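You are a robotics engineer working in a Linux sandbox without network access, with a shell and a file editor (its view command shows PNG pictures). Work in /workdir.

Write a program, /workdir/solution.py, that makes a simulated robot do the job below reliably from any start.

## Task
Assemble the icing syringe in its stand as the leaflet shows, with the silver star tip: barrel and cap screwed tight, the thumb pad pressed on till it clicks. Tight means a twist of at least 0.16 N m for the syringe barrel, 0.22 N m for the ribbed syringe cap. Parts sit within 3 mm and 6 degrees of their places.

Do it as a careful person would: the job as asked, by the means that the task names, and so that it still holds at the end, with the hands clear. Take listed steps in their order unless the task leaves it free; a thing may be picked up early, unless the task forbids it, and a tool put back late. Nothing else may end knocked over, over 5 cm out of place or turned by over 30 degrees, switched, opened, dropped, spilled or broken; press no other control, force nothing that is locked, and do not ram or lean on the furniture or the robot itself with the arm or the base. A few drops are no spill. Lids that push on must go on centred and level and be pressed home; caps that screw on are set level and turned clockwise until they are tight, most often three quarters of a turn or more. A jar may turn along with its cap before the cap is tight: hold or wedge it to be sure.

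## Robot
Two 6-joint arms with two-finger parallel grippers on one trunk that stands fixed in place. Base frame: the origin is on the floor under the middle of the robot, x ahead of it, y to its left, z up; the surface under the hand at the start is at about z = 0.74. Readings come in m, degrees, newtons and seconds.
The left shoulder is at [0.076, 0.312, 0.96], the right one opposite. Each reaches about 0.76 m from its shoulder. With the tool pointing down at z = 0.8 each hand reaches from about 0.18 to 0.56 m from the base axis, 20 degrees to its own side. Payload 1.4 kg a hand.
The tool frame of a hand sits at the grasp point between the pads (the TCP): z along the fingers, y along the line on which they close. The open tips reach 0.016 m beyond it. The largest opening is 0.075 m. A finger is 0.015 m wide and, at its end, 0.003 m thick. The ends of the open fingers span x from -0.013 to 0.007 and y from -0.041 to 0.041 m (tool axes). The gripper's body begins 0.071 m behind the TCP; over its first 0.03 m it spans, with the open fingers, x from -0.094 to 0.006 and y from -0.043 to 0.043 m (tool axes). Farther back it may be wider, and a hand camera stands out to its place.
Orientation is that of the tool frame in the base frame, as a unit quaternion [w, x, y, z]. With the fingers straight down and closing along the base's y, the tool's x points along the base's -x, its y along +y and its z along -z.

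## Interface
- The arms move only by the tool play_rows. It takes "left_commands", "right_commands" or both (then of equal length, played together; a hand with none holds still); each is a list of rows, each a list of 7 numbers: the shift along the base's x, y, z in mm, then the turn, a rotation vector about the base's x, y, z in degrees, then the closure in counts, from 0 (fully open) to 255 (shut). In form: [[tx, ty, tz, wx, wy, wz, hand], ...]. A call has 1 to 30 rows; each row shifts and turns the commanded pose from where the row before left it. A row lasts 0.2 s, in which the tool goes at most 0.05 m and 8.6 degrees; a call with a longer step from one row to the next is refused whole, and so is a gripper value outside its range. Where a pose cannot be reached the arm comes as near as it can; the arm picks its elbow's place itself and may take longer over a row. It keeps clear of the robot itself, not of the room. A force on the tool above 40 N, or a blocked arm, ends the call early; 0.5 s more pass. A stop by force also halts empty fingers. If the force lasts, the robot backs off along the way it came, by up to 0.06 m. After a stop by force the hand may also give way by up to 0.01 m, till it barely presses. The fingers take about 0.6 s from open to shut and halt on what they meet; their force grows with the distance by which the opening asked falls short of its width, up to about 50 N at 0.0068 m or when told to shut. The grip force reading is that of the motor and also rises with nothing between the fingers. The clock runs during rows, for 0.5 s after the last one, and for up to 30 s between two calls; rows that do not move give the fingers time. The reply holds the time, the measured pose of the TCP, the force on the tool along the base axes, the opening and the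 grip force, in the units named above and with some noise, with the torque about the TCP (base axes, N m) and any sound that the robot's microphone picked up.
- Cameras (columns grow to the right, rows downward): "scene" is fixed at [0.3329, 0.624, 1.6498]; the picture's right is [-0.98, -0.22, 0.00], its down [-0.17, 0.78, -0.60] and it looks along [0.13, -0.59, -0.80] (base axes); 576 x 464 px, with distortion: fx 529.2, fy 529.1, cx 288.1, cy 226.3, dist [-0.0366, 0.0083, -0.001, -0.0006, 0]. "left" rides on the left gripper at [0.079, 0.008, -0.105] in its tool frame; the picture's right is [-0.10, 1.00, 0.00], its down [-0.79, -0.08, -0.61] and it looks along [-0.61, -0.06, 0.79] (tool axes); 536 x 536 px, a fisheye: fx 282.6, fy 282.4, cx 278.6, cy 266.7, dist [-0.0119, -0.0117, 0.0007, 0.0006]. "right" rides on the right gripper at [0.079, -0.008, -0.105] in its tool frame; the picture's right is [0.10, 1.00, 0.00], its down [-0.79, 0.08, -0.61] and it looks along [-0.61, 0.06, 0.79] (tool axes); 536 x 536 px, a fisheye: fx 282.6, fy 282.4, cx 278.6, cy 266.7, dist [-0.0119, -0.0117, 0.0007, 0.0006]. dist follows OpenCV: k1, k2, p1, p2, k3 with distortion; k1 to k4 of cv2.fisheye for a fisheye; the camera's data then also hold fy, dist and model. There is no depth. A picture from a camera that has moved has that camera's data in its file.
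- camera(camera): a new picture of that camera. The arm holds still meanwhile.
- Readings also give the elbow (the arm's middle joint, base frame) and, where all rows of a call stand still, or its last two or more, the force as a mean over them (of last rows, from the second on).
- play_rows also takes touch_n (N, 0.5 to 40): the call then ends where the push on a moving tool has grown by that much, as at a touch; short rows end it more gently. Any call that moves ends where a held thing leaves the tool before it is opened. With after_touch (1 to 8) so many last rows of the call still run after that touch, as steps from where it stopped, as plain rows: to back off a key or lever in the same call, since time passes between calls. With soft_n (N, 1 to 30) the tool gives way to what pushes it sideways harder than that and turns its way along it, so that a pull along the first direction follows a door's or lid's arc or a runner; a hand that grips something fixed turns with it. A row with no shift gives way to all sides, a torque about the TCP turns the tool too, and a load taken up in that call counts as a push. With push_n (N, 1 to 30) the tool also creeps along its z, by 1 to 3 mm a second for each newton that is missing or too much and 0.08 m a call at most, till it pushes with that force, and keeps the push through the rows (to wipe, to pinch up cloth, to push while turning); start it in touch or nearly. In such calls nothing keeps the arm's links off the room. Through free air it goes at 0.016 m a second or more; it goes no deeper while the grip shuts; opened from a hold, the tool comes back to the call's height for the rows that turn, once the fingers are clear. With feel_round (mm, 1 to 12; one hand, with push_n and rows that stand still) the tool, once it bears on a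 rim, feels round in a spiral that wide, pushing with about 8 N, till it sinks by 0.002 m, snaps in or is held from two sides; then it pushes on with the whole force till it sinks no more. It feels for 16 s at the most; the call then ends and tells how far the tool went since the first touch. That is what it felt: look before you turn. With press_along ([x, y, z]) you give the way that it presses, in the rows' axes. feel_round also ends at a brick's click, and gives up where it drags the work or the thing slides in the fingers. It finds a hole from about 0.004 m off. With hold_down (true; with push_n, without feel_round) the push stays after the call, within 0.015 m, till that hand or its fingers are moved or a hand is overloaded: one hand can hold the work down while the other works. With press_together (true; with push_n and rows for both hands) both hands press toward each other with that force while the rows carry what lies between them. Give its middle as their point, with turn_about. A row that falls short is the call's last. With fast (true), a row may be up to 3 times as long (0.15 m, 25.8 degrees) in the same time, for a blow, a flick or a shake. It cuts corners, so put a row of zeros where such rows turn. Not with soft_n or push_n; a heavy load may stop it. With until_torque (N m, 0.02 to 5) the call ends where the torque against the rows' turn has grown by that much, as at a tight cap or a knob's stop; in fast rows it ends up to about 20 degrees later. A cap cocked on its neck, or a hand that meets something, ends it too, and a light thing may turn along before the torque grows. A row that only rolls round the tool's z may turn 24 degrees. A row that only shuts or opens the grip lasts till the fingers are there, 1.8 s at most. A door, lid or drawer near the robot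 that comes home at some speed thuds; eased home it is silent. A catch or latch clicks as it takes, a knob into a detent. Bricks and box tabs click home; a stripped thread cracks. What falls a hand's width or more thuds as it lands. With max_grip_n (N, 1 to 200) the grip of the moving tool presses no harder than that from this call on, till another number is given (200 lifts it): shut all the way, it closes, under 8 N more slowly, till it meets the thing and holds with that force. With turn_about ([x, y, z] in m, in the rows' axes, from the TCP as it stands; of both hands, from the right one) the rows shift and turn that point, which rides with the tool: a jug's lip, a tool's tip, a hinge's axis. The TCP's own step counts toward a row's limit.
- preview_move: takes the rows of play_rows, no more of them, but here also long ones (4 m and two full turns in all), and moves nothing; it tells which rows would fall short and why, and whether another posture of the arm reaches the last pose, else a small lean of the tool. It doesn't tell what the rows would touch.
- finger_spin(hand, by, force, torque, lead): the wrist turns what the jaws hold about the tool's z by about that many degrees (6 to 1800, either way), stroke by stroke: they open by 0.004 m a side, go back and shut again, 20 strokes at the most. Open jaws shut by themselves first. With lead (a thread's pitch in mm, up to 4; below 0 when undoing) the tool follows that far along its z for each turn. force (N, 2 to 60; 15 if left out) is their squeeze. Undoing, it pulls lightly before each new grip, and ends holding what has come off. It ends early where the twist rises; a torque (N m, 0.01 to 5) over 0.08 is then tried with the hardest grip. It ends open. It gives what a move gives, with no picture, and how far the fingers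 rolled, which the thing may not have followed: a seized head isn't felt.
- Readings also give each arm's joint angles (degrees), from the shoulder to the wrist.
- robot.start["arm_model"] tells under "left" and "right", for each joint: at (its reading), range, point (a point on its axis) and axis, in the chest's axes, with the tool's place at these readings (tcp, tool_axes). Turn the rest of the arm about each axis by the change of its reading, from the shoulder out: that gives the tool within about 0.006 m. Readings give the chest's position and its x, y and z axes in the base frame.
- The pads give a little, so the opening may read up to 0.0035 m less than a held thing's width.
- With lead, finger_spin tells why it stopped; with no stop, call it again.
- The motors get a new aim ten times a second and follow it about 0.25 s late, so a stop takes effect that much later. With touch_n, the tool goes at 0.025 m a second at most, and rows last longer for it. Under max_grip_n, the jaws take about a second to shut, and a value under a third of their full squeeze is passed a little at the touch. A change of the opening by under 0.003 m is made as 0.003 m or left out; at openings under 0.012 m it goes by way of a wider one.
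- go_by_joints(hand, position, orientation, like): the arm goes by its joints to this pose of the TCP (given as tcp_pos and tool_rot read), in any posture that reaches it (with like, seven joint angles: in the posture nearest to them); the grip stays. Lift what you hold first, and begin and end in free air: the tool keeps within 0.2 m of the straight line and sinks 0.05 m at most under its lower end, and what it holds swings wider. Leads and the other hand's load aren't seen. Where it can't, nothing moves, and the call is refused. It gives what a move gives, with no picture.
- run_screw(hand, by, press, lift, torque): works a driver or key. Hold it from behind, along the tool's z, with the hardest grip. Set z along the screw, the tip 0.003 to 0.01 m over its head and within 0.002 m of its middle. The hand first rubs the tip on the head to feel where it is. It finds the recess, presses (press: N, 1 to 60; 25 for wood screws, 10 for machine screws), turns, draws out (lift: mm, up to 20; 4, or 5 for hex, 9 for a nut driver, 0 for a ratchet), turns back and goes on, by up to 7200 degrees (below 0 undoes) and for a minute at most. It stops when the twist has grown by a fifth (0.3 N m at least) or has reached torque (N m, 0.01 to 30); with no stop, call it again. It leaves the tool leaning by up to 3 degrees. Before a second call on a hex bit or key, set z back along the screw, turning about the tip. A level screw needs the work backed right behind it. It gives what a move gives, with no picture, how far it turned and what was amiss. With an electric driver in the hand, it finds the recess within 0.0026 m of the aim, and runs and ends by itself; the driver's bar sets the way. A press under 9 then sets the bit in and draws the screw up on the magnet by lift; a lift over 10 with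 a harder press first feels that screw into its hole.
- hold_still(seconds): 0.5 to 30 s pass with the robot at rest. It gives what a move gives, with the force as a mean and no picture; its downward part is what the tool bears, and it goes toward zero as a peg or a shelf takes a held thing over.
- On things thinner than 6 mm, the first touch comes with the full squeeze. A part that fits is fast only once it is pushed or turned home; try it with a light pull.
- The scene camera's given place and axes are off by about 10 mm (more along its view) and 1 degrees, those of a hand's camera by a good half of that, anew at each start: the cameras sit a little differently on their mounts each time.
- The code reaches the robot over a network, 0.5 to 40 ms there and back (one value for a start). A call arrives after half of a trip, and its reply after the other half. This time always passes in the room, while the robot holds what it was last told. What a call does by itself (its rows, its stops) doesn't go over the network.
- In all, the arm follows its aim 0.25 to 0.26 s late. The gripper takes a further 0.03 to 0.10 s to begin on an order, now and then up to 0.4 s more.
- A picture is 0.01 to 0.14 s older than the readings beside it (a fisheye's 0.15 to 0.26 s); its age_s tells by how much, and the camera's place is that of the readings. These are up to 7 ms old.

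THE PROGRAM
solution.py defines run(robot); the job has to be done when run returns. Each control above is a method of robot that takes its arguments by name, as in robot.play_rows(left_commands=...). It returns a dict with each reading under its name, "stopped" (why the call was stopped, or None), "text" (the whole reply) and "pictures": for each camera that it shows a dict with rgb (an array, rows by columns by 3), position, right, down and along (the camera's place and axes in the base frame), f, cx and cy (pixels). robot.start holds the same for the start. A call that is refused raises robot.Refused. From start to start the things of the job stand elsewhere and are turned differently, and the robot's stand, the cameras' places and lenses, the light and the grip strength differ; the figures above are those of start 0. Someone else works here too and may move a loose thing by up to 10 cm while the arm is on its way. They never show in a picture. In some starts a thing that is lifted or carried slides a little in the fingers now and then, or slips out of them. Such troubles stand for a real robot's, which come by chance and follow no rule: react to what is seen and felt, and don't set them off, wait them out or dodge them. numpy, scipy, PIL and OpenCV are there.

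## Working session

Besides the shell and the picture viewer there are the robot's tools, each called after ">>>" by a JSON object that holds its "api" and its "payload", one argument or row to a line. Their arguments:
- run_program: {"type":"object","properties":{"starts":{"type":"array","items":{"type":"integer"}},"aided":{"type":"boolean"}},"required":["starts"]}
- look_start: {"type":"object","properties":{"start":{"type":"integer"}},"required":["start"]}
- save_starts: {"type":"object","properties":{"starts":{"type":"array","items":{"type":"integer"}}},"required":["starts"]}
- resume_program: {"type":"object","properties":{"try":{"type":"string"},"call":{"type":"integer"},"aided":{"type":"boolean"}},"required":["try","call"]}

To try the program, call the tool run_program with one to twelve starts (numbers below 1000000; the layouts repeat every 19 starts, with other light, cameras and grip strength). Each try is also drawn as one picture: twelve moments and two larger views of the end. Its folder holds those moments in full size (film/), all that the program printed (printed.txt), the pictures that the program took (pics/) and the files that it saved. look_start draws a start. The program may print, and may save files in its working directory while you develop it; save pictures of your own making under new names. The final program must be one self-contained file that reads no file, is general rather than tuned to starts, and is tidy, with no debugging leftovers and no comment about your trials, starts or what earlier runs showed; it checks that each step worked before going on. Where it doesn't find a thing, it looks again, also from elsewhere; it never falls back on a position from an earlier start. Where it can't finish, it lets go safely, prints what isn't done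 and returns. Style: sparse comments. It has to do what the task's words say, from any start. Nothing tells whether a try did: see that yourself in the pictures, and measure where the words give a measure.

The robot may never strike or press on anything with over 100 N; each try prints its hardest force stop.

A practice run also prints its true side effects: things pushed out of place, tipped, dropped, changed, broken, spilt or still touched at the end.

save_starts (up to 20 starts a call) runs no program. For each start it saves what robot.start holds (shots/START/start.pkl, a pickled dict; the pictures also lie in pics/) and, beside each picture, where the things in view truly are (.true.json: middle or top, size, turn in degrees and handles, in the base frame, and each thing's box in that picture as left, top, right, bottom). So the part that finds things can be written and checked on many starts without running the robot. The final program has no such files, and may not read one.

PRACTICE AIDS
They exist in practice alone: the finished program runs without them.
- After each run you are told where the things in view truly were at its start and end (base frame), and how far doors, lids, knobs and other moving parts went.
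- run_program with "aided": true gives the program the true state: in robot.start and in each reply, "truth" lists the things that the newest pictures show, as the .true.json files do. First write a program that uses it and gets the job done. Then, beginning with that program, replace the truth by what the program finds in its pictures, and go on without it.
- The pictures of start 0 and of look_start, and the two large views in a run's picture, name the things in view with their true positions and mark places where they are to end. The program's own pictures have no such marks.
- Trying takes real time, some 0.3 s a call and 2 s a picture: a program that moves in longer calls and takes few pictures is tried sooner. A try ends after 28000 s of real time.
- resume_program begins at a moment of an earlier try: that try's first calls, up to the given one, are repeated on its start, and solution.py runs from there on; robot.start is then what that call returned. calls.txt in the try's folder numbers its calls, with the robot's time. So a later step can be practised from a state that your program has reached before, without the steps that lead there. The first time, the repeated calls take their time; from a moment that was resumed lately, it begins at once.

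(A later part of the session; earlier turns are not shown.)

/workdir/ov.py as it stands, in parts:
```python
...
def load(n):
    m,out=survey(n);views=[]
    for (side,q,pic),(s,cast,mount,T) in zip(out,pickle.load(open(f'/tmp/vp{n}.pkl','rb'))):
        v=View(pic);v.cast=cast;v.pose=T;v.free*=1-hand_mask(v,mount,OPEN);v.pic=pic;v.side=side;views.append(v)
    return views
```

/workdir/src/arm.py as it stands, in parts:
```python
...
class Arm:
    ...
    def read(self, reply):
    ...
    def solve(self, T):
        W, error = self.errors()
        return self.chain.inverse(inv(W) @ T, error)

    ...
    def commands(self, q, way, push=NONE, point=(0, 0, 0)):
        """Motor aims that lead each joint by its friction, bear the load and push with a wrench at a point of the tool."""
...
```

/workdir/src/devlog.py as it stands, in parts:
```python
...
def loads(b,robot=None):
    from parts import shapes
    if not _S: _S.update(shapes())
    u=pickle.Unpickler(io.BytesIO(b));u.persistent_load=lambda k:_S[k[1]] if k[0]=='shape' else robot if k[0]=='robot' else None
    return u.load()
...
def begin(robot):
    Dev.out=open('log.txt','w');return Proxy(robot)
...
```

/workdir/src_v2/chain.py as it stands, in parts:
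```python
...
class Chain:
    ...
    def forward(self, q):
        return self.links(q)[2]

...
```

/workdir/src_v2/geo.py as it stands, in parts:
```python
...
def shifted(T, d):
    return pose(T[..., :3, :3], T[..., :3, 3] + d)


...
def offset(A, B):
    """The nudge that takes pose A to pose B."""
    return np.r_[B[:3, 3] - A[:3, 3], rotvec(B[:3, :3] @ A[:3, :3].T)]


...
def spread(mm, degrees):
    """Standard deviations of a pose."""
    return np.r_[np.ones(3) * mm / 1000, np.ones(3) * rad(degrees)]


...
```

```bash
cd /workdir && cat src/grasp.py src/work.py
```

```text
from route import *

# Where a part can be held: half width, lower and upper end (mm), and the turns about its axis.
BANDS = {'stand': [(32.1, 52, 64, [0])],
         'nose': [(20, 0, 19.7, [0]), (16.7, 19.7, 29.9, [0, 20, 40])],
         'tip': [(12, 44.1, 53, [0]), (9, 28, 44, [0])],
         'barrel': [(22, 0, 92, [0]), (19.4, 92.3, 112, [0])],
         'roll': [(16, 4, 58, [0])],
         'plunger': [(6, 9, 76, [0])],
         'grip': [(25.5, 0, 9, [-45, -30, -15, 0, 15, 30, 45])],
         'cap': [(24.5, 0, 17, [0])],
         'pad': [(16, 10.2, 19.9, [0]), (8.8, 0, 6, [0])]}
FOLD = {'nose': 6, 'grip': 2}
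PLAY, BACK, NEVER = 0.014, pose(p=[0, 0, -0.045]), 99.0


def likenesses(thing):
    """The turns that leave a part looking the same."""
    fold = FOLD.get(thing.name, 24)
    turns = pose(spin(Z, np.arange(fold) * 2 * np.pi / fold))
    return np.r_[turns, turns @ pose(DOWN, thing.height * Z)] if thing.name == 'roll' else turns


def grasps(thing):
    """Poses of the tool in the part's frame, with the width held and a cost for how insecure the hold is."""
    found = []
    for r, z0, z1, turns in BANDS[thing.name]:
        heights = np.linspace(z0 + 2, z1 - 1, int(np.clip((z1 - z0) / 9, 3, 8)))
        lean, h, depth, turn = grid(np.arange(-180, 180, 12), heights, (3, 10, 13)[:2 + (z1 - z0 < 12)], turns).T
        R = leaning(turn, lean)
        G = pose(R, (np.outer(h, Z) - depth[:, None] * R[:, :, 2]) / 1000)
        x, _, z = apply(inv(G), np.outer(np.linspace(z0, z1, 60), Z) / 1000).T * 1000
        hold = np.clip(np.minimum.reduce([7 - x, 15.5 - z, 0.7 * (x - z + 19), z + 25]), 0, 6).mean(0) * (z1 - z0)
        P, width = apply(inv(G), thing.shape.skin[:500]), np.full(len(G), r / 500)
        wide = abs(P[..., 1]) > r / 1000 + 0.001
        clear = np.where(wide, hand_distance(P, r / 500) - 0.003, hand_distance(P, 1) - 0.012).min(1) > 0
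        cost = 10 / (hold + 1e-3) + 3 * abs(h / 1000 - thing.middle[2])
        found.append([v[clear & (hold > 9)] for v in (G, width, cost)])
    return [np.concatenate(v) for v in zip(*found)]


def effort(room, T, gap, rise, fine=0.7, margin=0.0):
    """A cost for having the tool at each pose, leaving other things aside. It must be able to back off and to rise."""
    arm, cost = room.arm, np.full(T.shape[:-2], NEVER)
    ok = T[..., 2, 3] - 0.11 * T[..., 2, 2] > TABLE + 0.04
    q, slack = arm.solve(T[ok])
    ok[ok] = slack > 2
    T, q, gap = T[ok], q[slack > 2], np.broadcast_to(gap, ok.shape)[ok]
    if len(T):
        slack = np.minimum.reduce([slack[slack > 2] - 1, arm.solve(shifted(T, rise * Z))[1], arm.solve(T @ BACK)[1] + 3])
        shut, wide = hand_corners(0), hand_corners(1) - hand_corners(0)
        tips, body = (room.height(apply(T, shut[part] + wide[part] * gap[:, None, None])) - margin
                      for part in (slice(22), slice(22, None)))
        sloping = deg(np.arccos(np.clip(-T[:, 2, 2], -1, 1))) / 90
        cost[ok] = np.where((slack > 1 + 1500 * margin) & (tips > 0.001) & (body > 0.004),
                            1.5 / (abs(slack) + 1) + 0.0004 / (abs(tips) + 0.0005) + 0.003 / (abs(body) + 0.001)
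                            + 0.6 * sloping ** 2 + 0.25 * q[:, 4] ** 2 + 0.02 * q[:, 5] ** 2
                            + fine * np.minimum(q[:, 2] - 0.1, 0) ** 2, NEVER)
    return cost


def crowding(room, T, gap, margin=0.0):
    """A cost for how near the hand comes to other things at each pose: shut, open, and on its way there."""
    gap = np.reshape(gap, (-1, 1))
    near = [room.around(T @ pose(p=[0, 0, -back]), gap) - back / 12 for back in (0, 0.02, 0.045)]
    near += [room.around(T, gap - PLAY), room.tree.query(link_points(room.arm, room.arm.solve(T)[0]))[0].min(1) - 0.05]
    near = np.min(near, 0) - margin
    return np.where(near > 0.001, 0.003 / (abs(near) + 0.001), NEVER)


def cheapest(room, T, gap, cost):
    """The cost and index of the best pose once other things are counted in."""
    T, gap, order = T.reshape(-1, 4, 4), np.broadcast_to(gap, cost.shape).ravel(), np.argsort(cost, axis=None)
    best = NEVER, 0
    for i in range(0, min(len(order), 3600), 60):
        some = order[i:i + 60]
        if cost.flat[some[0]] + 0.05 > best[0]:
            break
        total = cost.flat[some] + crowding(room, T[some], gap[some])
        best = min(best, (total.min(), some[np.argmin(total)]))
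    return best[0], np.unravel_index(best[1], cost.shape)


class Goal:
    """Poses in which a part may be let go: rows of equally good ones, each row higher and worse than the one before."""

    def __init__(self, poses, rise, steepest=180, sides=('left', 'right'), other_hand=None):
        self.poses, self.rise, self.steepest, self.sides, self.other_hand = poses, rise, steepest, sides, other_hand


class Plan:
    """How to get a part from where it is to its goal, with fresh grips on the way if need be."""
    LYING = {'tip': 82, 'plunger': 99, 'barrel': 90, 'roll': 90, 'pad': 96, 'cap': 90, 'nose': 90}
    REGRIP, MARGIN = 1.0, 0.0012

    def __init__(self, scene, thing, goal):
        self.scene, self.thing, self.goal = scene, thing, goal
        self.rooms = {arm: Room(scene, arm, [thing], False) for arm in scene.arms}
        self.G, self.width, self.insecure = grasps(thing)
        self.turns = likenesses(thing)
        self.value = {arm: self.to_goal(arm, self.G, self.width, self.MARGIN)[0] + self.insecure for arm in scene.arms}
        self.direct, self.stops = min(value.min() for value in self.value.values()), None

    def tools(self, poses, G):
        return (np.reshape(poses, (-1, 1, 1, 4, 4)) @ self.turns) @ G[:, None]

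    def to_goal(self, arm, G, width, margin):
        """The cost of reaching the goal with each grasp, and the tool's pose there."""
        goal, value, best = self.goal, np.full(len(G), NEVER), G.copy()
        room = Room(self.scene, arm, [self.thing], False)
        if goal.other_hand:
            room.add(*goal.other_hand)
        usable = np.flatnonzero((angle(G[:, :3, 2], -Z) <= goal.steepest + (0 if margin else 7)) & (arm.side in goal.sides))
        for poses in goal.poses[:len(goal.poses) * len(usable)]:
            higher = poses[0, 2, 3] - goal.poses[0, 0, 2, 3]
            T = np.swapaxes(self.tools(poses, G[usable]), 0, 1).reshape(len(usable), -1, 4, 4)
            cost = 1.5 * effort(room, T, width[usable, None] + PLAY, goal.rise - higher, 1.5, margin) + 30 * higher
            for k in np.argsort(cost, 1).T[:24 if goal.other_hand or not margin else 2]:
                i = np.flatnonzero(cost[np.arange(len(k)), k] + 0.1 < value[usable])
                if len(i):
                    total = cost[i, k[i]] + crowding(room, T[i, k[i]], width[usable[i]] + PLAY, margin)
                    i, total = (v[total < value[usable[i]]] for v in (i, total))
                    value[usable[i]], best[usable[i]] = total, T[i, k[i]]
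        return value, best

    def find_stops(self):
        """Poses in which the part could be put down, and what it costs to go on from each."""
        name, poses, extra = self.thing.name, [], []
        rests = [(0, a) for a in range(0, 360 // FOLD.get(name, 24), 15)] * (name != 'tip')
        rests += [(self.LYING[name], a) for a in range(0, 360, 30)] if name in self.LYING else []
        for spot in free_spots(self.scene, self.thing):
            for tilt, turn in rests:
                R = spin(Z, rad(turn)) @ spin(Y, rad(tilt))
                poses.append(pose(R, spot - [*(R @ self.thing.middle)[:2], (self.thing.shape.P @ R[2]).min()]))
                extra.append(self.REGRIP + tilt / 100)
        self.stops = np.array(poses)
        T = self.tools(self.stops, self.G)
        visits = {arm: effort(room, T, self.width[:, None] + PLAY, 0.03, margin=self.MARGIN).min(2) + 0.1
                  for arm, room in self.rooms.items()}
        for _ in range(3):
            self.onward = extra + np.min([(visits[arm] + self.value[arm]).min(1) for arm in visits], 0)
            for arm in visits:
                self.value[arm] = np.minimum(self.value[arm], (visits[arm].T + self.onward).min(1) + self.insecure)

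    def pick(self):
        """The arm, grasp and width for taking the part up."""
        T, options = self.tools(self.thing.pose, self.G)[0], []
        for arm, room in self.rooms.items():
            gap = self.width[:, None] + PLAY
            cost, (c, k) = cheapest(room, T, gap, effort(room, T, gap, 0.03) + self.value[arm][:, None])
            options.append((cost, arm, self.turns[k] @ self.G[c], self.width[c]))
        self.cost, *best = min(options, key=lambda o: o[0])
        if self.cost > self.direct + self.REGRIP + 1 and self.stops is None:
            self.find_stops()
            return self.pick()
        if self.cost >= NEVER:
            raise Stuck('there is no way to take the %s' % self.thing.name)
        return best

    def place(self, arm, regrip=False):
        """Where to take the part as it is now held, and whether that is its goal."""
        G, room, width = (inv(self.thing.pose) @ arm.pose)[None], self.rooms[arm], np.array([arm.gap + 0.001])
        (cost,), (T,) = self.to_goal(arm, G, width, 0)
        cost += 20 * regrip
        options = [(cost, T @ inv(G[0]), True)]
        if cost > self.direct + self.REGRIP + 1:
            if self.stops is None:
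                self.find_stops()
            T = self.tools(self.stops, G)
            cost, (i, _, k) = cheapest(room, T, width + PLAY, effort(room, T, width + PLAY, 0.03) + self.onward[:, None, None])
            options.append((cost + 0.5, self.stops[i] @ self.turns[k], False))
        self.cost, *best = min(options, key=lambda o: o[0])
        if self.cost >= NEVER:
            raise Stuck('there is nowhere to take the %s' % self.thing.name)
        return best


def free_spots(scene, thing, wishes=((0.33, 0.12), (0.34, -0.24), (0.34, 0.3), (0.44, 0.04))):
    """For each wish, the nearest level spot with room around it."""
    board, size = scene['board'].pose[:3, 3], min(thing.size, 0.06)
    spots = grid(np.arange(max(0.27, board[0] - 0.31 + size), 0.56, 0.01), np.arange(-0.45, 0.45, 0.01), [TABLE])
    beside = (abs(spots - board)[:, :2] - scene['board'].shape.box[1, :2]).max(1)
    spots[beside < 0, 2] = BOARD
    others = [apply(t.pose, t.shape.skin[:200]) for t in scene.things.values()
              if t.known and thing not in (t, t.parent) and t.name not in ('table', 'board')]
    room = cKDTree(np.concatenate(others)[:, :2]).query(spots[:, :2])[0] - size
    cramped = 3 * np.maximum(0.06 - room, 0) + 9 * ((abs(beside) < size + 0.008) | (room < 0.02))
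    return [spots[np.argmin(norm(spots[:, :2] - wish, axis=1) + cramped)] for wish in wishes]
from scene import *
from grasp import *

SURVEY = np.array([(0.47, 0.5, 0.93, 12), (0.48, 0.3, 0.93, 12), (0.47, 0.08, 0.93, 12), (0.33, 0.12, 0.94, 0),
                   (0.27, 0.43, 0.97, 0)])
ELSEWHERE = np.array([(0, 0, 0, 0), (-0.04, 0.09, -0.01, -8), (0.04, -0.03, -0.02, 12)])
SQUEEZE = {'roll': 4, 'stand': 50}
FAINT = {'barrel': 0.6, 'tip': 0.75, 'stand': 0.75}


class Worker:
    """Looks for parts, picks them up and puts them down."""

    def __init__(self, robot):
        self.scene, self.surveys = Scene(robot), 0

    def look(self, arm, *things, guesses=None):
        """Take a picture. The given things have to show where they are believed to be, or close by."""
        scene = self.scene
        if arm.held:
            arm.held.loosen(spread(0.4, 2) if arm.heavy else spread(0.15, 0.4))
        for thing in scene.things.values():
            if thing.name in RESTS and thing.parent is scene['board']:
                rolls = abs(thing.pose[2, 2]) < 0.7
                thing.loosen(spread(np.array([0.6, 0.6, 0.1]), 0.7) if rolls else spread(0.05, 0.05))
        view = scene.see(arm, scene.prepare(arm, arm.picture()))
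        for thing in things:
            if thing.name in view.sightings and view.sightings[thing.name].count > 8:
                share = lambda: view.sightings[thing.name].score / FAINT.get(thing.name, 1)
                if guesses:
                    scene.reconsider(arm, view, thing, guesses, spread(3, 5))
                if share() < 0.55:
                    scene.reconsider(arm, view, thing, [thing.pose], scene.freedom(thing))
                note('   watch', thing.name, share(), view.sightings[thing.name].count)
                if share() < 0.3:
                    raise Stuck('the %s is not where it was' % thing.name)
        return view

    def travel(self, arm, T, least=-0.005):
        (q, slack), room = arm.solve(T), Room(self.scene, arm)
        if slack < 0 or room.clearance(q[None])[0] < least:
            raise Stuck('the %s hand cannot get to where it is needed' % arm.side)
        if abs(q - arm.q).max() > rad(1.5) and not arm.follow(room.route(q)):
            raise Stuck('the %s arm was stopped on its way' % arm.side)

    def hover(self, arm, x, y, z, lean):
        p = np.array([x, y * arm.sign, z])
        d = p - arm.chain.base
        self.travel(arm, pose(leaning(0.5 * deg(np.arctan2(d[1], d[0])), lean), p), 0.015)

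    def park(self, arm):
        self.hover(arm, *SURVEY[-1])

    def straight(self, arm, T, step=0.008):
        path, slack = arm.line(T, step)
        if slack < -1 or not arm.follow(path):
            raise Stuck('the %s arm cannot go straight on' % arm.side)

    def withdraw(self, arm):
        """Back the hand off along its fingers, and farther if it still straddles something tall."""
        backs = arm.pose @ pose(p=np.outer(np.arange(0.005, 0.09 if arm.pose[2, 2] < -0.7 else 0.05, 0.01), -Z))
        backs = backs[np.minimum.accumulate(arm.solve(backs)[1]) > 0]
        if len(backs):
            clear = Room(self.scene, arm).around(backs, 0) > 0.012
            clear[:4], clear[-1] = False, True
            self.straight(arm, backs[np.argmax(clear)])

    def survey(self):
        """Look over the whole table, from other places each time, and find the loose parts."""
        views, shift = [], ELSEWHERE[self.surveys % len(ELSEWHERE)]
        self.surveys += 1
        for arm in self.scene.arms:
            self.park(arm)
        for arm in self.scene.arms:
            for stop in SURVEY[:-1] + shift:
                with suppress(Stuck):
                    self.hover(arm, *stop)
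                    views.append(self.look(arm))
            self.park(arm)
            views.append(self.look(arm))
        self.scene.locate(views)

    def pick(self, thing, arm, G, width):
        """Take a part up. Gives False if from close by it turns out to lie otherwise than was thought."""
        arm.set_gap(width + PLAY)
        self.park(self.scene.other(arm))
        planned = thing.pose @ G
        self.travel(arm, planned @ BACK)
        self.look(arm, thing, guesses=rivals(thing, thing.pose)[1:])
        for back in (0.015, 0):
            moved = offset(planned, thing.pose @ G)
            if norm(moved[:3]) > 0.012 or norm(moved[3:]) > rad(12):
                note('MOVED', moved)
                self.withdraw(arm)
                return False
            self.straight(arm, thing.pose @ G @ pose(p=-back * Z), 0.004 + 0.25 * back)
            self.look(arm, thing)
        arm.settle(thing.pose @ G, (thing.pose @ G)[:3, 3], spread(np.array([1.5, 1.5, 1.2]), 2))
        note('  settled', offset(thing.pose @ G, arm.pose))
        arm.set_gap(0, SQUEEZE.get(thing.name, 25))
        note('  gap', arm.gap, width, arm.reply[arm.side + '_grasp_force'])
        if not -0.0055 - 0.004 * (thing.name == 'roll') < arm.gap - width < 0.004:
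            arm.set_gap(max(width, arm.gap) + PLAY)
            raise Stuck('the fingers did not get hold of the %s' % thing.name)
        self.scene.attach(thing, arm, G)
        arm.width = arm.gap
        self.straight(arm, shifted(arm.pose, 0.03 * Z))
        self.look(arm, thing)
        note('  in hand', offset(inv(G), inv(arm.pose) @ thing.pose), 'gap', arm.gap)
        return True

    def tool_for(self, arm, T):
        return T @ inv(arm.held.pose) @ arm.pose

    def set_down(self, arm, T):
        thing = arm.held
        self.travel(arm, self.tool_for(arm, shifted(T, 0.03 * Z)))
        self.look(arm, thing)
        self.straight(arm, self.tool_for(arm, shifted(T, 0.006 * Z)))
        self.look(arm, thing)
        self.straight(arm, self.tool_for(arm, shifted(T, -0.003 * Z)), 0.003)
        note('  down', offset(T, thing.pose))
        self.let_go(arm)
        self.scene.lay(thing, thing.pose, spread(2, 3))
        self.withdraw(arm)
        self.look(arm, thing)
        note('  left', offset(T, thing.pose))

    def let_go(self, arm):
        if arm.held:
            arm.held.put(arm.held.pose, spread(2, 3), self.scene['board'])
        arm.held = None
        self.scene.belief.fade(arm.sag, 0, NONE)
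        arm.relax()
        arm.set_gap(arm.gap + PLAY + 0.002)

    def bring(self, thing, goal, regrip=False):
        """Get the part into a hand that can take it to the goal. Gives the arm and the part's pose there."""
        if not thing.known or thing.merit < 0.4:
            raise Stuck('the %s was not found' % thing.name)
        plan = Plan(self.scene, thing, goal)
        for _ in range(8):
            arm = thing.parent
            if arm not in self.scene.arms:
                arm, G, width = plan.pick()
                note('pick', thing.name, arm.side, plan.cost, 'beta', angle(G[:3, 2], -Z), apply(G, [0, 0, 0]))
                regrip = False
                if not self.pick(thing, arm, G, width):
                    continue
            T, final = plan.place(arm, regrip)
            note('place', final, plan.cost)
            if final:
                return arm, T
            self.set_down(arm, T)
        raise Stuck('no useful grip on the %s was found' % thing.name)
```

```bash
cd /workdir && cat src/job.py src/devlog.py solution.py sm.sh lg.sh
```

```text
from work import *

# Heights of a part's foot in the stand: once in place, where it first meets its mate, where it is clear of
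# everything, and where the hand may let go of it; and how far the fingers may lean from its axis.
Seat = namedtuple('Seat', 'seat meet clear releases steepest', defaults=[180])
SEATS = {'nose': Seat(0.056, 0.064, 0.081, [0.0565]),
         'tip': Seat(0.0418, 0.084, 0.1, [0.045, 0.05, 0.056, 0.062, 0.068]),
         'barrel': Seat(0.076, 0.086, 0.11, [0.085], 1),
         'roll': Seat(0.095, 0.186, 0.202, [0.137, 0.142, 0.147, 0.153, 0.16]),
         'plunger': Seat(0.157, 0.187, 0.202, [0.161, 0.167, 0.173]),
         'grip': Seat(0.1683, 0.188, 0.253, [0.171, 0.175, 0.179]),
         'cap': Seat(0.1775, 0.218, 0.253, [0.1865], 1),
         'pad': Seat(0.2345, 0.241, 0.255, [0.235], 60)}
SCREWED, PITCH, CAP_TOP = ('barrel', 'cap'), 0.003, 0.1945
STOP = False
FINGERTIPS = np.array([0.004, 0, 0.015])


class Job(Worker):
    """The steps of the leaflet."""

    def __init__(self, robot):
        super().__init__(robot)
        self.stand, self.turn = self.scene['stand'], np.eye(3)

    def level(self, z, aside=(0, 0)):
        return self.stand.pose @ pose(self.turn, [*aside, z])

    def height(self, thing):
        return (inv(self.stand.pose) @ thing.pose)[2, 3]

    def off_axis(self, thing):
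        return norm(apply(inv(self.stand.pose), thing.centre)[:2])

    def goal(self, name):
        if name == 'stand':
            x = max(0.28, self.scene['board'].pose[0, 3] - 0.25)
            wish = x, np.sqrt(max(0.34 ** 2 - (x - 0.06) ** 2, 0.03)) - 0.3
            return Goal(pose(p=free_spots(self.scene, self.stand, [wish]))[None], 0.03)
        seat, turns = SEATS[name], spin(Z, rad(np.arange(0, 180, 15) if name == 'grip' else [0]))
        goal = Goal(self.stand.pose @ pose(turns, np.reshape(seat.releases, (-1, 1, 1)) * Z),
                    seat.clear - seat.releases[0], seat.steepest)
        if name == 'pad':
            left = self.scene.arms[0]
            T = self.stand.pose @ self.stem_grasp(left)
            goal.sides, goal.other_hand = ('right',), (apply(T, hand_skin(0.012)), link_points(left, left.solve(T)[0]))
        return goal

    def place_stand(self, regrip):
        """Stand it level within reach: the finished syringe is too tall to be worked on farther out."""
        for _ in range(3):
            goal = self.goal('stand') if self.stand.known else None
            if (goal and self.stand.parent is self.scene['board'] and angle(self.stand.pose[:3, 2], Z) < 3
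                    and norm(self.stand.pose[:3, 3] - goal.poses[0, 0, :3, 3]) < 0.035):
                return
            self.set_down(*self.bring(self.stand, goal, regrip))
        raise Stuck('the stand does not stay where it is put')

    def fetch(self, name, regrip):
        """Bring a part over the stand. Gives the arm and the height at which to let go."""
        thing, seat = self.scene[name], SEATS[name]
        arm, T = self.bring(thing, self.goal(name), regrip)
        T = inv(self.stand.pose) @ T
        self.turn, release = T[:3, :3], T[2, 3]
        if T[2, 2] < 0:
            flip = pose(DOWN, thing.height * Z)
            thing.put(thing.pose @ flip, spread(0.7, 1), arm)
            self.turn, release = (T @ flip)[:3, :3], (T @ flip)[2, 3]
        if name == 'pad':
            self.park(arm)
            self.steady_plunger(self.scene.other(arm))
        if self.off_axis(thing) > 0.012 or self.height(thing) > seat.clear:
            self.travel(arm, self.tool_for(arm, self.level(seat.clear)))
            self.look(arm, thing, self.stand)
        return arm, release

    def line_up(self, arm, T, height):
        """Hold the part just above pose T, so that the shoulder alone lands it there."""
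        tool = self.tool_for(arm, T)
        q = arm.solve(tool)[0]
        q[1] += height / arm.motion_at(T[:3, 3], q)[2, 1]
        above = arm.links(q)[2]
        if abs(offset(arm.pose, above)[:3]).max() > 0.003:
            self.straight(arm, above, 0.004)
        arm.settle(above, (above @ inv(tool) @ T)[:3, 3], spread(np.array([150, 150, 400]) * height, np.array([1.3, 1.3, 0.7])), True)

    def enter(self, arm, z, aside):
        """Line the held part up and land it where it meets its mate, at height z."""
        thing = arm.held
        for height in (0.01, 0.004):
            self.line_up(arm, self.level(z, aside), height)
            if height > 0.005:
                self.look(arm, thing, self.stand)
        q, point = arm.q.copy(), thing.pose[:3, 3]
        note('  above', offset(self.level(z), thing.pose), tru(self.scene, thing.name))
        q[1] += (self.level(z - 0.003)[2, 3] - point[2]) / arm.motion_at(point)[2, 1]
        arm.go(arm.commands(q, np.eye(6)[1], np.r_[-1.5 * Z, 0, 0, 0], apply(inv(arm.pose), point)))
        note('  landed', offset(self.level(z), thing.pose), tru(self.scene, thing.name))

    def lower(self, arm, poses, newtons=0):
        path = arm.solve(self.tool_for(arm, poses))[0]
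        if not arm.follow(path, np.r_[-newtons * Z, 0, 0, 0], (inv(arm.pose) @ arm.held.pose)[:3, 3], rest=False):
            raise Stuck('the %s hand was stopped over the stand' % arm.side)

    def descend(self, arm, z):
        """Lower the held part in short steps, twisting it to and fro where it catches. Tells whether it got to height z."""
        thing, aim = arm.held, self.height(arm.held)
        while aim > z:
            aim = max(aim - 0.005, z)
            self.lower(arm, np.array([self.level(aim + 0.0025), self.level(aim)]))
            note('  lowered', aim, offset(self.level(aim), thing.pose), arm.force[2], tru(self.scene, thing.name))
            if self.height(thing) > aim + 0.0025:
                if thing.name in SCREWED and aim < z + 0.004:
                    return True
                twists = pose(spin(Z, rad([7, 14, 20, 14, 7, 0, -7, -14, -20, -14, -7, 0])))
                self.lower(arm, self.level(self.height(thing) - 0.002) @ twists, 1.5)
                note('  wriggled', offset(self.level(aim), thing.pose), tru(self.scene, thing.name))
                if self.height(thing) > aim + 0.0025:
                    return False
        return True

    def put_in(self, arm, release):
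        thing, seat = arm.held, SEATS[arm.held.name]
        for aside in [(0, 0), (0, 0), *polygon(0.0012, 3), *polygon(0.002, 4, 1)]:
            self.enter(arm, seat.meet, aside)
            if self.descend(arm, release):
                arm.relax()
                self.look(arm)
                if self.height(thing) < release + 0.0045:
                    return
            note('RETRY', thing.name, offset(self.level(release), thing.pose))
            thing.loosen(spread(1, 2))
            self.straight(arm, self.tool_for(arm, self.level(seat.meet + 0.012)), 0.004)
            self.look(arm, thing, self.stand)
        raise Stuck('the %s does not go in' % thing.name)

    def leave(self, arm, thing, z):
        """Let go of a part that is now in the stand."""
        self.let_go(arm)
        thing.put(self.level(z), spread(0.7, 1.5), self.stand)
        if thing.name in ('nose', 'tip', 'roll'):
            thing.colour = thing.colour if thing.name == 'nose' else None

    def check(self, arm, thing):
        """See that a part sits in its place."""
        seat = SEATS[thing.name]
        view = self.look(arm)
        if thing.name in view.sightings:
            self.scene.reconsider(arm, view, thing, [self.level(z) for z in (seat.seat, seat.meet)], spread(3, 6))
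        s = view.sightings.get(thing.name)
        note('CHECK', thing.name, s and (round(s.score, 2), int(s.count)), offset(self.level(seat.seat), thing.pose), tru(self.scene, thing.name))
        if abs(self.height(thing) - seat.seat) > 0.0035 or angle(thing.pose[:3, 2], self.stand.pose[:3, 2]) > 7:
            thing.put(thing.pose, spread(2, 3), self.scene['board'])
            raise Stuck('the %s does not sit in its place' % thing.name)

    def turn_to(self, arm, roll, z, newtons=0):
        """Turn the hand about the stand's axis until its last joint is at the given angle. Gives the twist felt and the turn."""
        stand, by = self.stand.pose, roll - arm.q[5]
        for _ in range(3):
            t = np.linspace(0, 1, int(abs(by) / rad(6)) + 2)[1:]
            path = arm.solve(stand @ pose(spin(Z, by * t), np.outer(t, (z - self.hold[2, 3]) * Z)) @ self.hold)[0]
            by += roll - path[-1, 5]
        self.hold = inv(stand) @ arm.links(path[-1])[2]
        if not arm.follow(path, np.r_[-newtons * Z, 0, 0, 0], rest=not newtons):
            raise Stuck('the %s hand was stopped while turning' % arm.side)
        return arm.reply[arm.side + '_wrist_torque'][2], by

    def screw(self, arm, thing):
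        """Turn a part clockwise, stroke by stroke, until the twist shows that it is tight."""
        seat, turns, twists = SEATS[thing.name], 0, []
        self.hold = inv(self.stand.pose) @ self.tool_for(arm, self.level(seat.releases[0]))
        top = self.hold[2, 3]
        while turns < 5:
            while arm.q[5] > rad(-100):
                sunk = min(PITCH * turns, seat.releases[0] - seat.seat)
                twist, by = self.turn_to(arm, max(arm.q[5] - rad(30), rad(-108)), top - sunk, 2.5)
                turns, twists = turns - by / 2 / np.pi, twists + [twist]
                note('  turned', turns, twist, offset(self.stand.pose @ self.hold, arm.pose), tru(self.scene, thing.name))
                if twist > max(0.45, np.median(twists) + 0.33):
                    note('TIGHT', thing.name, turns, twist, np.median(twists))
                    return self.leave(arm, thing, seat.seat)
            self.leave(arm, thing, seat.releases[0] - min(PITCH * turns, seat.releases[0] - seat.seat))
            self.hold = pose(align(self.hold[:3, 2], -Z) @ self.hold[:3, :3], self.hold[2, 3] * Z)
            self.turn_to(arm, rad(108), self.hold[2, 3])
            self.look(arm)
            note('  regrip', offset(self.stand.pose @ self.hold, arm.pose), tru(self.scene, thing.name))
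            arm.set_gap(0, 20 if turns < 3.4 else 35)
        raise Stuck('the %s does not get tight' % thing.name)

    def stem_grasp(self, arm):
        """The tool's pose, in the stand's frame, for gripping the stem from the side with the fingers on the cap."""
        heading, lean = grid(np.arange(0, 360, 5), [72, 78, 84]).T
        R = leaning(heading, lean)
        G = pose(R, np.outer(CAP_TOP - R[:, 2] @ [0.007, 0, 0.0155], Z) - 0.005 * R[:, :, 2] * [1, 1, 0])
        room = Room(self.scene, arm, [self.scene['plunger'], self.scene['cap']], False)
        T, gap = self.stand.pose @ G, 0.012 + PLAY
        cost, (i,) = cheapest(room, T, gap, effort(room, T, gap, 0.01) + (84 - lean) / 50)
        if cost >= NEVER:
            raise Stuck('the stem of the plunger is out of reach')
        return G[i]

    def steady_plunger(self, arm):
        """Hold the stem with the fingers resting on the cap, so that no push reaches the roll."""
        G = self.stem_grasp(arm)
        at = lambda back, up: shifted(self.stand.pose @ G @ pose(p=-back * Z), up * Z)
        arm.set_gap(0.012 + PLAY)
        self.travel(arm, at(0.045, 0.005))
        for back in (0.02, 0):
            self.look(arm, self.scene['cap'])
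            self.straight(arm, at(back, 0.005), 0.005)
        self.look(arm)
        arm.settle(at(0, 0.003), at(0, 0.003)[:3, 3], spread(np.array([1.5, 1.5, 2]), 2))
        arm.follow(arm.line(at(0, -0.002), 0.003)[0], np.r_[-0.5 * Z, 0, 0, 0], rest=False)
        note('  on cap', offset(at(0, 0), arm.pose), arm.force, tru(self.scene, 'plunger'))
        arm.set_gap(0, 50)
        note('  stem', arm.gap, offset(at(0, 0), arm.pose), tru(self.scene, 'plunger'))
        if not 0.007 < arm.gap < 0.015:
            raise Stuck('the fingers did not get hold of the stem')

    def press(self, arm, pad):
        """Press the pad on with the shut fingertips, harder and harder until it clicks."""
        arm.set_gap(0, 10)
        d = pad.centre - arm.chain.base
        R = leaning(deg(np.arctan2(d[1], d[0])), 10)
        at = lambda up: pose(R, apply(pad.pose, pad.height * Z) + up * Z - R @ FINGERTIPS)
        self.travel(arm, at(0.02))
        self.look(arm, pad)
        self.straight(arm, at(0.004))
        arm.settle(at(0.004), apply(at(0.004), FINGERTIPS), spread(np.array([1.5, 1.5, 2]), 3))
        clicked = False
        for newtons in (0, 5, 10, 15, 19, 23, 27, 30):
            done = arm.follow(arm.line(at(-0.001))[0], np.r_[-newtons * Z, 0, 0, 0], FINGERTIPS, rest=False)
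            note('  press', newtons, offset(at(0), arm.pose), arm.force.tolist(), tru(self.scene, 'pad', 'plunger'))
            clicked = any(sound in arm.reply['text'] for sound in ('snap', 'click'))
            if clicked or not done:
                break
        self.straight(arm, at(0.025))
        if not clicked:
            raise Stuck('the pad did not click')

    def fit(self, name, regrip):
        thing = self.scene[name]
        arm, release = self.fetch(name, regrip)
        self.put_in(arm, release)
        if name in SCREWED:
            self.screw(arm, thing)
        else:
            self.leave(arm, thing, SEATS[name].seat)
        self.withdraw(arm)
        self.check(arm, thing)
        if name == 'pad':
            self.press(arm, thing)
            self.let_go(self.scene.other(arm))
            self.withdraw(self.scene.other(arm))

    def recover(self):
        """Get the hands clear after something went wrong, and look at everything afresh."""
        for arm in self.scene.arms:
            arm.relax()
            if arm.held and arm.gap < arm.width - 0.004:
                lost, arm.held = arm.held, None
                lost.put(shifted(lost.pose, (TABLE - lost.pose[2, 3]) * Z), spread(0, 0), self.scene['board'])
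            with suppress(Stuck):
                if arm.held:
                    self.straight(arm, shifted(arm.pose, 0.03 * Z))
                else:
                    self.let_go(arm)
                    self.withdraw(arm)
        self.survey()

    def work(self, names):
        for name in names:
            checkpoint(self, name)
            for attempt in range(4):
                try:
                    if attempt:
                        self.recover()
                    self.place_stand(False)
                    self.fit(name, attempt > 1)
                    note('DONE', name, tru(self.scene, name))
                    break
                except Stuck as trouble:
                    note('STUCK', trouble)
                    if STOP: return
            else:
                return
        for arm in self.scene.arms:
            self.park(arm)
"dev only: note() and seen() are injected as builtins"
import builtins,numpy as np,cv2,pickle,os,time,io
class Dev:
    out=None;calls=0;pics=0;t=0;echo=False;save=True;robot=None
def fmt(a):
    if isinstance(a,np.ndarray) and a.shape==(6,): return '[%.1f %.1f %.1f | %.1f %.1f %.1f]'%tuple(a*[1e3,1e3,1e3,57.3,57.3,57.3])
    if isinstance(a,np.ndarray): return np.array2string(a,precision=4,suppress_small=True,max_line_width=200)
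    if isinstance(a,(float,np.floating)): return '%.4g'%a
    return str(a)
def note(*a):
    line='c%d t%.0f p%d  '%(Dev.calls,Dev.t,Dev.pics-1)+' '.join(fmt(x) for x in a)
    if Dev.out: Dev.out.write(line+'\n');Dev.out.flush()
    if Dev.echo: print(line)
def overlay(view,sc=1):
    from geo import apply
    im=cv2.resize(view.rgb[...,::-1],None,fx=sc,fy=sc,interpolation=cv2.INTER_CUBIC)
    for n,s in view.sightings.items():
        if s.eye is None or not len(s.points[0]): continue
        uv=view.project(apply(s.thing.pose,s.points[0]))
        for u,v in uv: cv2.circle(im,(int((u+.5)*sc),int((v+.5)*sc)),0,(0,255,0) if s.score>.3 else (0,0,255),-1)
    return cv2.rotate(im,cv2.ROTATE_180)
def seen(scene,arm,view):
    Dev.pics+=1
    if Dev.out:
        os.makedirs('ov',exist_ok=True)
        cv2.imwrite('ov/%03d.jpg'%(Dev.pics-1),overlay(view,2),[1,88])
        note('   see',arm.side[0],' '.join('%s%.2f/%d'%(n[:3],s.score,s.count) for n,s in view.sightings.items() if s.count>=4 and n not in('plain tip',)))
        Dev.truth.update({NAMES.get(t['name'],t['name']):t for t in getattr(Dev,'last',{}).get('truth') or []})
NAMES={v:k for k,v in {'stand':'syringe stand','nose':'six-sided syringe nose','tip':'collared star tip','barrel':'syringe barrel','roll':'chilled buttercream roll','plunger':'syringe plunger','grip':'winged finger grip','cap':'ribbed syringe cap','pad':'thumb pad'}.items()}
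Dev.truth={}
def tru(S,*names,room=None):
    "true and believed middle relative to the stand's foot, mm"
    Dev.truth.update({NAMES.get(t['name'],t['name']):t for t in getattr(Dev,'last',{}).get('truth') or []})
    if room is not None:
        t=Dev.truth.get(names[0]);from geo import apply,angle
        return '' if not t else 'err %s tilt %.0f true %d'%(np.round((apply(room,S[names[0]].middle)-t['centre'])*1000).astype(int).tolist(),angle(room[:3,2],[0,0,1]),t['tilt'])
    if 'stand' not in Dev.truth: return ''
    o=np.array(Dev.truth['stand']['centre'])-[0,0,.032];out=''
    for n in names:
        t=Dev.truth.get(n)
        if t: out+=' %s true %s yaw %d tilt %d, believed %s'%(n,np.round((np.array(t['centre'])-o)*1000),t['yaw']-Dev.truth['stand']['yaw'],t['tilt'],np.round((S[n].centre-S['stand'].centre+[0,0,.032])*1000,1).tolist())
    return out
builtins.tru=tru
builtins.note=note;builtins.seen=seen
class Proxy:
    def __init__(s,robot):
        s.r=robot;s.start=robot.start;s.Refused=robot.Refused
    def __getattr__(s,name):
        f=getattr(s.r,name)
        def call(**k):
            r=f(**k)
            if name=='camera' and getattr(Dev,'job',None):
                os.makedirs('st',exist_ok=True);pic=dict(r['pictures'][k['camera']]);pic['rgb']=cv2.imencode('.png',pic['rgb'])[1]
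                pickle.dump((dumps(Dev.job),k['camera'],pic,r.get('truth')),open('st/%03d.pkl'%Dev.pics,'wb'))
            Dev.calls+=1;Dev.t=r.get('t',Dev.t);Dev.last=r
            odd=[l for l in r.get('text','').split('\n') if l and not l.startswith(('t:','left_','right_','chest','left joints allow','right joints allow','stops so far'))] if name!='camera' else []
            if odd or r.get('stopped'): note('   TEXT',name,r.get('stopped'),' / '.join(odd)[:400])
            return r
        return call
def dumps(obj):
    from shape import Shape
    from parts import shapes
    from view import View
    f=io.BytesIO();p=pickle.Pickler(f);names={id(t.shape):n for n,t in (obj.scene if hasattr(obj,'scene') else obj).things.items()}
    p.persistent_id=lambda o:('shape',names[id(o)]) if isinstance(o,Shape) and id(o) in names else ('robot',0) if isinstance(o,Proxy) else ('none',0) if isinstance(o,View) else None
    p.dump(obj);return f.getvalue()
_S={}
def loads(b,robot=None):
    from parts import shapes
    if not _S: _S.update(shapes())
    u=pickle.Unpickler(io.BytesIO(b));u.persistent_load=lambda k:_S[k[1]] if k[0]=='shape' else robot if k[0]=='robot' else None
    return u.load()
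def checkpoint(job,name):
    note('=== checkpoint',name)
    pickle.dump((dumps(job),Dev.calls,Dev.pics),open('ck_%s.pkl'%name,'wb'))
def restore(path,robot):
    b,Dev.calls,Dev.pics=pickle.load(open(path,'rb'));job=Dev.job=loads(b,robot);return job
def begin(robot):
    Dev.out=open('log.txt','w');return Proxy(robot)
builtins.checkpoint=checkpoint
def state(run,n):
    "job, arm, view, truth as they were just before picture n was used"
    import glob;from view import View
    b,side,pic,truth=pickle.load(open(glob.glob('/workdir/runs/%s*'%run)[0]+'/st/%03d.pkl'%n,'rb'));pic['rgb']=cv2.imdecode(pic['rgb'],1)
    job=loads(b);arm=job.scene.arms[side=='right']
    class R:
        def camera(s,camera): return {'pictures':{camera:pic}}
    arm.robot=R()
    return job,arm,job.scene.prepare(arm,arm.picture()),{NAMES.get(t['name'],t['name']):t for t in truth or []}
import sys,os
os.environ['OMP_NUM_THREADS']=os.environ['OPENBLAS_NUM_THREADS']='1'
sys.path[:0]=['/workdir/src']
from devlog import *
from job import *
def run(robot):
    robot=begin(robot)
    w=Dev.job=Job(robot);w.survey()
    import job;job.STOP=True;w.work(list(SEATS)[:4])
#!/bin/bash
# sm.sh run [pattern]: one-line events of all starts of a run
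for d in runs/$1*; do echo "== $d"; grep -E "${2:-STUCK|RETRY|MOVED|TIGHT|CHECK|TEXT|REFUSED|Error}" $d/log.txt | sed 's/, / /g;s/  */ /g;s/\.\]/]/g;s/\. / /g;s/believed/b/;s/ t[0-9]* p/ p/;s/ yaw -*[0-9]*//' | grep -v "None stops so far" | sed "s,np.float64,," | cut -c1-${3:-120} | head -${N:-14}; tail -1 $d/log.txt | cut -c1-60; grep -A12 Traceback $d/printed.txt | tail -5; done
#!/bin/bash
# lg.sh run_start from_call to_call [pattern to drop] : short log
awk -v a=${2:-0} -v b=${3:-99999} '{n=substr($1,2)+0} n>=a&&n<=b' runs/$1*/log.txt | grep -v -E "${4:- see | follow | settle | guess | fit }" | sed 's/, / /g;s/  */ /g;s/\.\]/]/g;s/\. / /g;s/believed/b/;s/ t[0-9]* p/ p/;s/ yaw -*[0-9]*//' | grep -v "None stops so far" | cut -c1-${W:-150} | head -${N:-60}
```

```bash
cd /workdir && ./sm.sh 040; N=30 W=170 ./lg.sh 040_start3 30 80 " see | settle | guess | fit |found|rivals|^c[0-9]* t[0-9]* p[0-9]*  [a-z]* [0-9]* \[\["; cat t12.py | head -40
```

```text
== runs/040_start14
c31 p14 TEXT play_rows stopped in row 9 (left hand): the arm was blocked; the commanded pose is now the measured one sto
c32 p14 STUCK the left arm cannot go straight on
c32 t87 p14  STUCK the left arm cannot go straight on
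== runs/040_start3
c31 p14 TEXT play_rows stopped in row 10 (right hand): the arm was blocked; the commanded pose is now the measured one s
c32 p14 STUCK the right arm cannot go straight on
c32 t83 p14  STUCK the right arm cannot go straight on
== runs/040_start8
c75 p26 CHECK nose ((0.69) 207) [0.2 0.1 -0.6 | -0.2 -0.1 0.1] nose true [ 0 0 71] tilt 0 b [0.0 0.2 69.8]
c103 p34 CHECK tip ((0.87) 102) [0.0 0.1 0.0 | 0.8 0.7 0.0] tip true [ 0 0 68] tilt 0 b [0.3 -0.3 68.3]
c230 p53 TIGHT barrel 3.094 0.6 0.08
c234 p54 CHECK barrel ((0.61) 333) [0.1 0.1 0.3 | -0.0 -0.1 -0.0] barrel true [ 0 0 132] tilt 0 b [-0.2 -0.0 132.3]
c286 p62 CHECK roll ((0.81) 152) [-0.6 -0.9 0.3 | -0.1 -0.2 -0.0] roll true [ -1 -1 126] tilt 0 b [-0.9 -0.9 126.2]
c288 t492 p62        follow l 31 miss [-0.05, -0.0, -0.19, 0
== runs/040_start9
c44 p19 STUCK the nose is not where it was
c44 t99 p19  STUCK the nose is not where it was
c30 p14 gap 0.0619 0.0642 54.8
c31 p14 TEXT play_rows stopped in row 10 (right hand): the arm was blocked; the commanded pose is now the measured one stopped in row 10 (right hand): the arm was blocked
c32 p14 follow r 4 miss [-0.03 1.48 1.41 2.38 -0.03 -0.12] way [0 -1 -1 1 0 0] F [-1.7 -0.8 -11.8] bend 57
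c32 p14 STUCK the right arm cannot go straight on
"offline planner test"
from t10 import *
from job import *
def setup(n):
    r=Fake(n);S=Scene.__new__(Scene);S.belief=Belief();S.arms=[Arm(r,s,S.belief) for s in('left','right')]
    S.things={k:Thing(k,s,S.belief) for k,s in SH.items()}
    for k,T in pickle.load(open(f'/tmp/found{n}.pkl','rb')).items(): S[k].put(T,spread(0,0))
    J=Job.__new__(Job);J.scene=S;J.stand=S['stand']
    return J,S
if __name__=='__main__':
  for n in map(int,sys.argv[1:]):
    J,S=setup(n);out='%2d'%n;t0=time.time()
    for k in ['stand',*SEATS]:
        t=S[k]
        try: goal=J.goal(k)
        except Stuck as e: out+=' GOAL!!!';continue
        if k=='stand': out+=' (%.2f %.2f)'%tuple(goal.poses[0,0,:2,3])
        out+=' |'+k[:3]
        try:
            P=Plan(S,t,goal)
            for i in range(4):
                arm,G,w=P.pick();T=t.pose@G;arm.q=arm.solve(T)[0];arm.gap=w-.001
                out+=' %s%.1f b%.0f l%.0f'%(arm.side[0].upper(),P.cost,angle(G[:3,2],-Z),angle(T[:3,2],-Z))
                dest,final=P.place(arm)
                t.put(dest,spread(0,0));out+='>%.0f'%angle((dest@G)[:3,2],-Z)
                if final:
                    h=(dest@pose(p=t.middle))[2,3]-t.middle[2]-goal.poses[0,0,2,3]
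                    if h>.001: out+='+%.0f'%(h*1000)
                    break
        except Stuck: out+=' STUCK!!!'
        t.put(goal.poses[0,0] if k=='stand' else S['stand'].pose@pose(p=[0,0,SEATS[k].seat]),spread(0,0))
    print(out,'%.0fs'%(time.time()-t0),flush=True)
```

```bash
cd /workdir && sed -n 29,34p runs/040_start3/calls.txt | cut -c1-900; grep -E "^c(2[5-9]|3[0-9]) " runs/040_start8/log.txt | grep -E "follow|pick" | cut -c1-170; grep -E "^c(2[5-9]|3[0-9]) " runs/040_start9/log.txt | grep -E "follow|pick" | cut -c1-170; cat runs/040_start3/printed.txt | tail -5
```

```text
29 77.8 s camera
30 79.5 s play_rows
31 82.5 s play_rows
32 83.3 s go_by_joints
c26 t76 p12        follow l 4 miss [-0.04, 0.09, -0.19, -0.14, -0.12, -0.06] way [1, 1, -1, -1, -1, -1] F [0.6, -1.1, -0.2] bend 53
c28 t78 p13        follow l 4 miss [-0.18, 0.02, -0.28, 0.08, 0.09, 0.0] way [-1, 1, -1, -1, 0, 0] F [0.6, -0.2, 0.0] bend 51
c31 t83 p14        follow l 4 miss [0.05, 0.66, 1.4, 0.12, 0.21, -0.11] way [0, -1, -1, 1, 0, 0] F [-2.5, 0.5, -15.6] bend 49
c33 t88 p15        follow l 18 miss [-0.15, 0.69, 0.03, 0.39, -0.02, 0.12] way [-1, -1, 1, -1, -1, -1] F [1.1, -1.3, -14.8] bend 96
c35 t90 p16        follow l 3 miss [-0.11, 0.65, -0.27, 1.72, 0.11, 0.09] way [1, 1, 1, -1, 0, -1] F [-0.4, -0.4, -12.0] bend 97
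c37 t93 p17        follow l 4 miss [-0.16, -0.99, 0.11, 2.46, 0.01, 0.48] way [1, 1, 0, -1, 0, -1] F [-2.7, 3.8, -7.8] bend 97
c26 t72 p12        follow l 4 miss [0.01, 0.1, 0.12, -0.04, 0.08, 0.05] way [-1, 1, -1, -1, 1, 1] F [1.1, 0.1, 0.5] bend 71
c28 t74 p13        follow l 4 miss [-0.01, 0.11, -0.23, 0.18, -0.05, 0.16] way [-1, 1, -1, -1, -1, -1] F [0.2, 0.6, -0.5] bend 68
c31 t78 p14        follow l 4 miss [0.18, 0.45, 0.22, 1.79, -0.02, 0.02] way [0, -1, -1, 1, 0, 0] F [0.1, -0.3, -14.7] bend 66
c33 t85 p15        follow l 25 miss [0.03, 0.94, 0.04, 1.29, 0.14, 0.08] way [-1, 1, 1, -1, 1, 1] F [0.6, -2.1, -14.7] bend 105
c35 t87 p16        follow l 2 miss [0.06, 0.31, -0.14, 1.99, 0.09, 0.05] way [-1, 1, 1, -1, -1, 1] F [-1.4, 1.3, -9.5] bend 105
c37 t89 p17        follow l 4 miss [0.05, -1.26, 0.27, 2.29, 0.41, 0.17] way [0, 1, -1, -1, -1, -1] F [-1.1, 2.9, -7.0] bend 105
```

```bash
cd /workdir && cp solution.py sol_dev.py && cat > solution.py <<'E'
import sys,os
os.environ['OMP_NUM_THREADS']=os.environ['OPENBLAS_NUM_THREADS']='1'
sys.path[:0]=['/workdir/src']
from devlog import *
from job import *
def run(robot):
    robot=begin(robot)
    b,side,pic,truth=pickle.load(open('/workdir/runs/040_start3/st/014.pkl','rb'))
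    w=loads(b,robot);arm=w.scene.arms[1]
    arm.read(robot.start);arm.closure=255
    print('held',arm.held,arm.gap)
    arm.held=w.stand
    w.stand.put(w.stand.pose,spread(1,1),arm)
    T0=arm.pose
    for up in (0.005,0.015,0.03,0.04):
        q=arm.solve(shifted(T0,up*Z))[0]
        c=arm.commands(q,np.sign(q-arm.q))
        arm.go(c)
        print(up,arm.reply['stopped'],np.round(deg(c-arm.q),1),np.round(offset(arm.chain.forward(arm.q),arm.chain.forward(c))*[1e3,1e3,1e3,57,57,57]),np.round(offset(T0,arm.pose)[:3]*1000),arm.force,[t['centre'] for t in arm.reply['truth'] if 'stand' in t['name']])
    for i in range(6):
        r=robot.play_rows(right_commands=[[0,0,1,0,0,0,255]]*3+[[0,0,-1,0,0,0,255]]*3);arm.read(r)
        print(r['stopped'],np.round(offset(T0,arm.pose)[:3]*1000))
        if r['stopped']:break
E
```

```text
(no output)
```

>>> {"api": "resume_program", "payload": {
  "try": "040_start3",
  "call": 30,
  "aided": true
}}

```text
start 3: the program ran to its end; ended at 85 s after 5 calls; force stops 0; side effects: syringe stand is still touched; picture: runs/041_start3/film.png
truly, at the start (base frame, m): syringe stand middle [0.546, 0.006, 0.782], turned 11.0 degrees; six-sided syringe nose middle [0.568, 0.138, 0.765], turned 51.0 degrees; collared star tip middle [0.439, 0.16, 0.766], turned 114.0 degrees; chilled buttercream roll middle [0.458, 0.353, 0.781], turned -37.0 degrees; syringe plunger middle [0.637, -0.107, 0.766], turned 111.0 degrees; winged finger grip middle [0.461, -0.224, 0.754], turned -59.0 degrees; syringe barrel middle [0.545, 0.291, 0.772], turned 47.0 degrees; ribbed syringe cap middle [0.516, -0.333, 0.758], turned 118.0 degrees; thumb pad middle [0.59, -0.323, 0.76], turned 154.0 degrees; syringe parts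 board middle [0.522, 0.0, 0.763], turned -90.0 degrees; collared plain tip middle [0.522, 0.237, 0.781], turned -90.0 degrees
truly, at the end (base frame, m): syringe stand middle [0.519, -0.013, 0.782], turned 12.0 degrees; six-sided syringe nose middle [0.568, 0.138, 0.765], turned 51.0 degrees; collared star tip middle [0.439, 0.16, 0.766], turned 114.0 degrees; chilled buttercream roll middle [0.458, 0.353, 0.781], turned -37.0 degrees; syringe plunger middle [0.637, -0.107, 0.766], turned 111.0 degrees; winged finger grip middle [0.461, -0.224, 0.754], turned -59.0 degrees; syringe barrel middle [0.546, 0.293, 0.772], turned 56.0 degrees; ribbed syringe cap middle [0.516, -0.333, 0.758], turned 118.0 degrees; thumb pad middle [0.59, -0.323, 0.76], turned 154.0 degrees; syringe parts board middle [0.522, 0.0, 0.763], turned -90.0 degrees; collared plain tip middle [0.522, 0.237, 0.78], turned -90.0 degrees; syringe leaflet middle [0.753, -0.264, 0.873], turned -92.0 degrees
held None 0.0619
0.005 None [-0.3 -8.2 -4.3 -4.6  0.2  0.8] [ 42.  22. 124.   9. -15.   0.] [ 2. -1.  6.] [  0.    1.  -15.7] [[0.545, 0.006, 0.782]]
0.015 None [ 0.3 -8.9 -4.7 -5.2 -1.4 -0.8] [ 43.  27. 133.  10. -16.  -1.] [-5. -1.  7.] [  1.1  -0.7 -16.3] [[0.539, 0.002, 0.782]]
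0.03 None [-0.3 -9.2 -5.5 -6.1  0.1  0.9] [ 50.  27. 144.  10. -18.   0.] [-11.  -8.  12.] [ -0.3   0.8 -17.4] [[0.531, -0.003, 0.786]]
0.04 None [ 0.3 -9.2 -5.5 -6.  -1.2  0.8] [ 46.  28. 143.  10. -18.   0.] [-11.  -6.  22.] [  1.   -1.2 -18.6] [[0.533, -0.003, 0.797]]
stopped in row 6 (right hand): the arm was blocked; the commanded pose is now the measured one [-26. -17.   3.]
```

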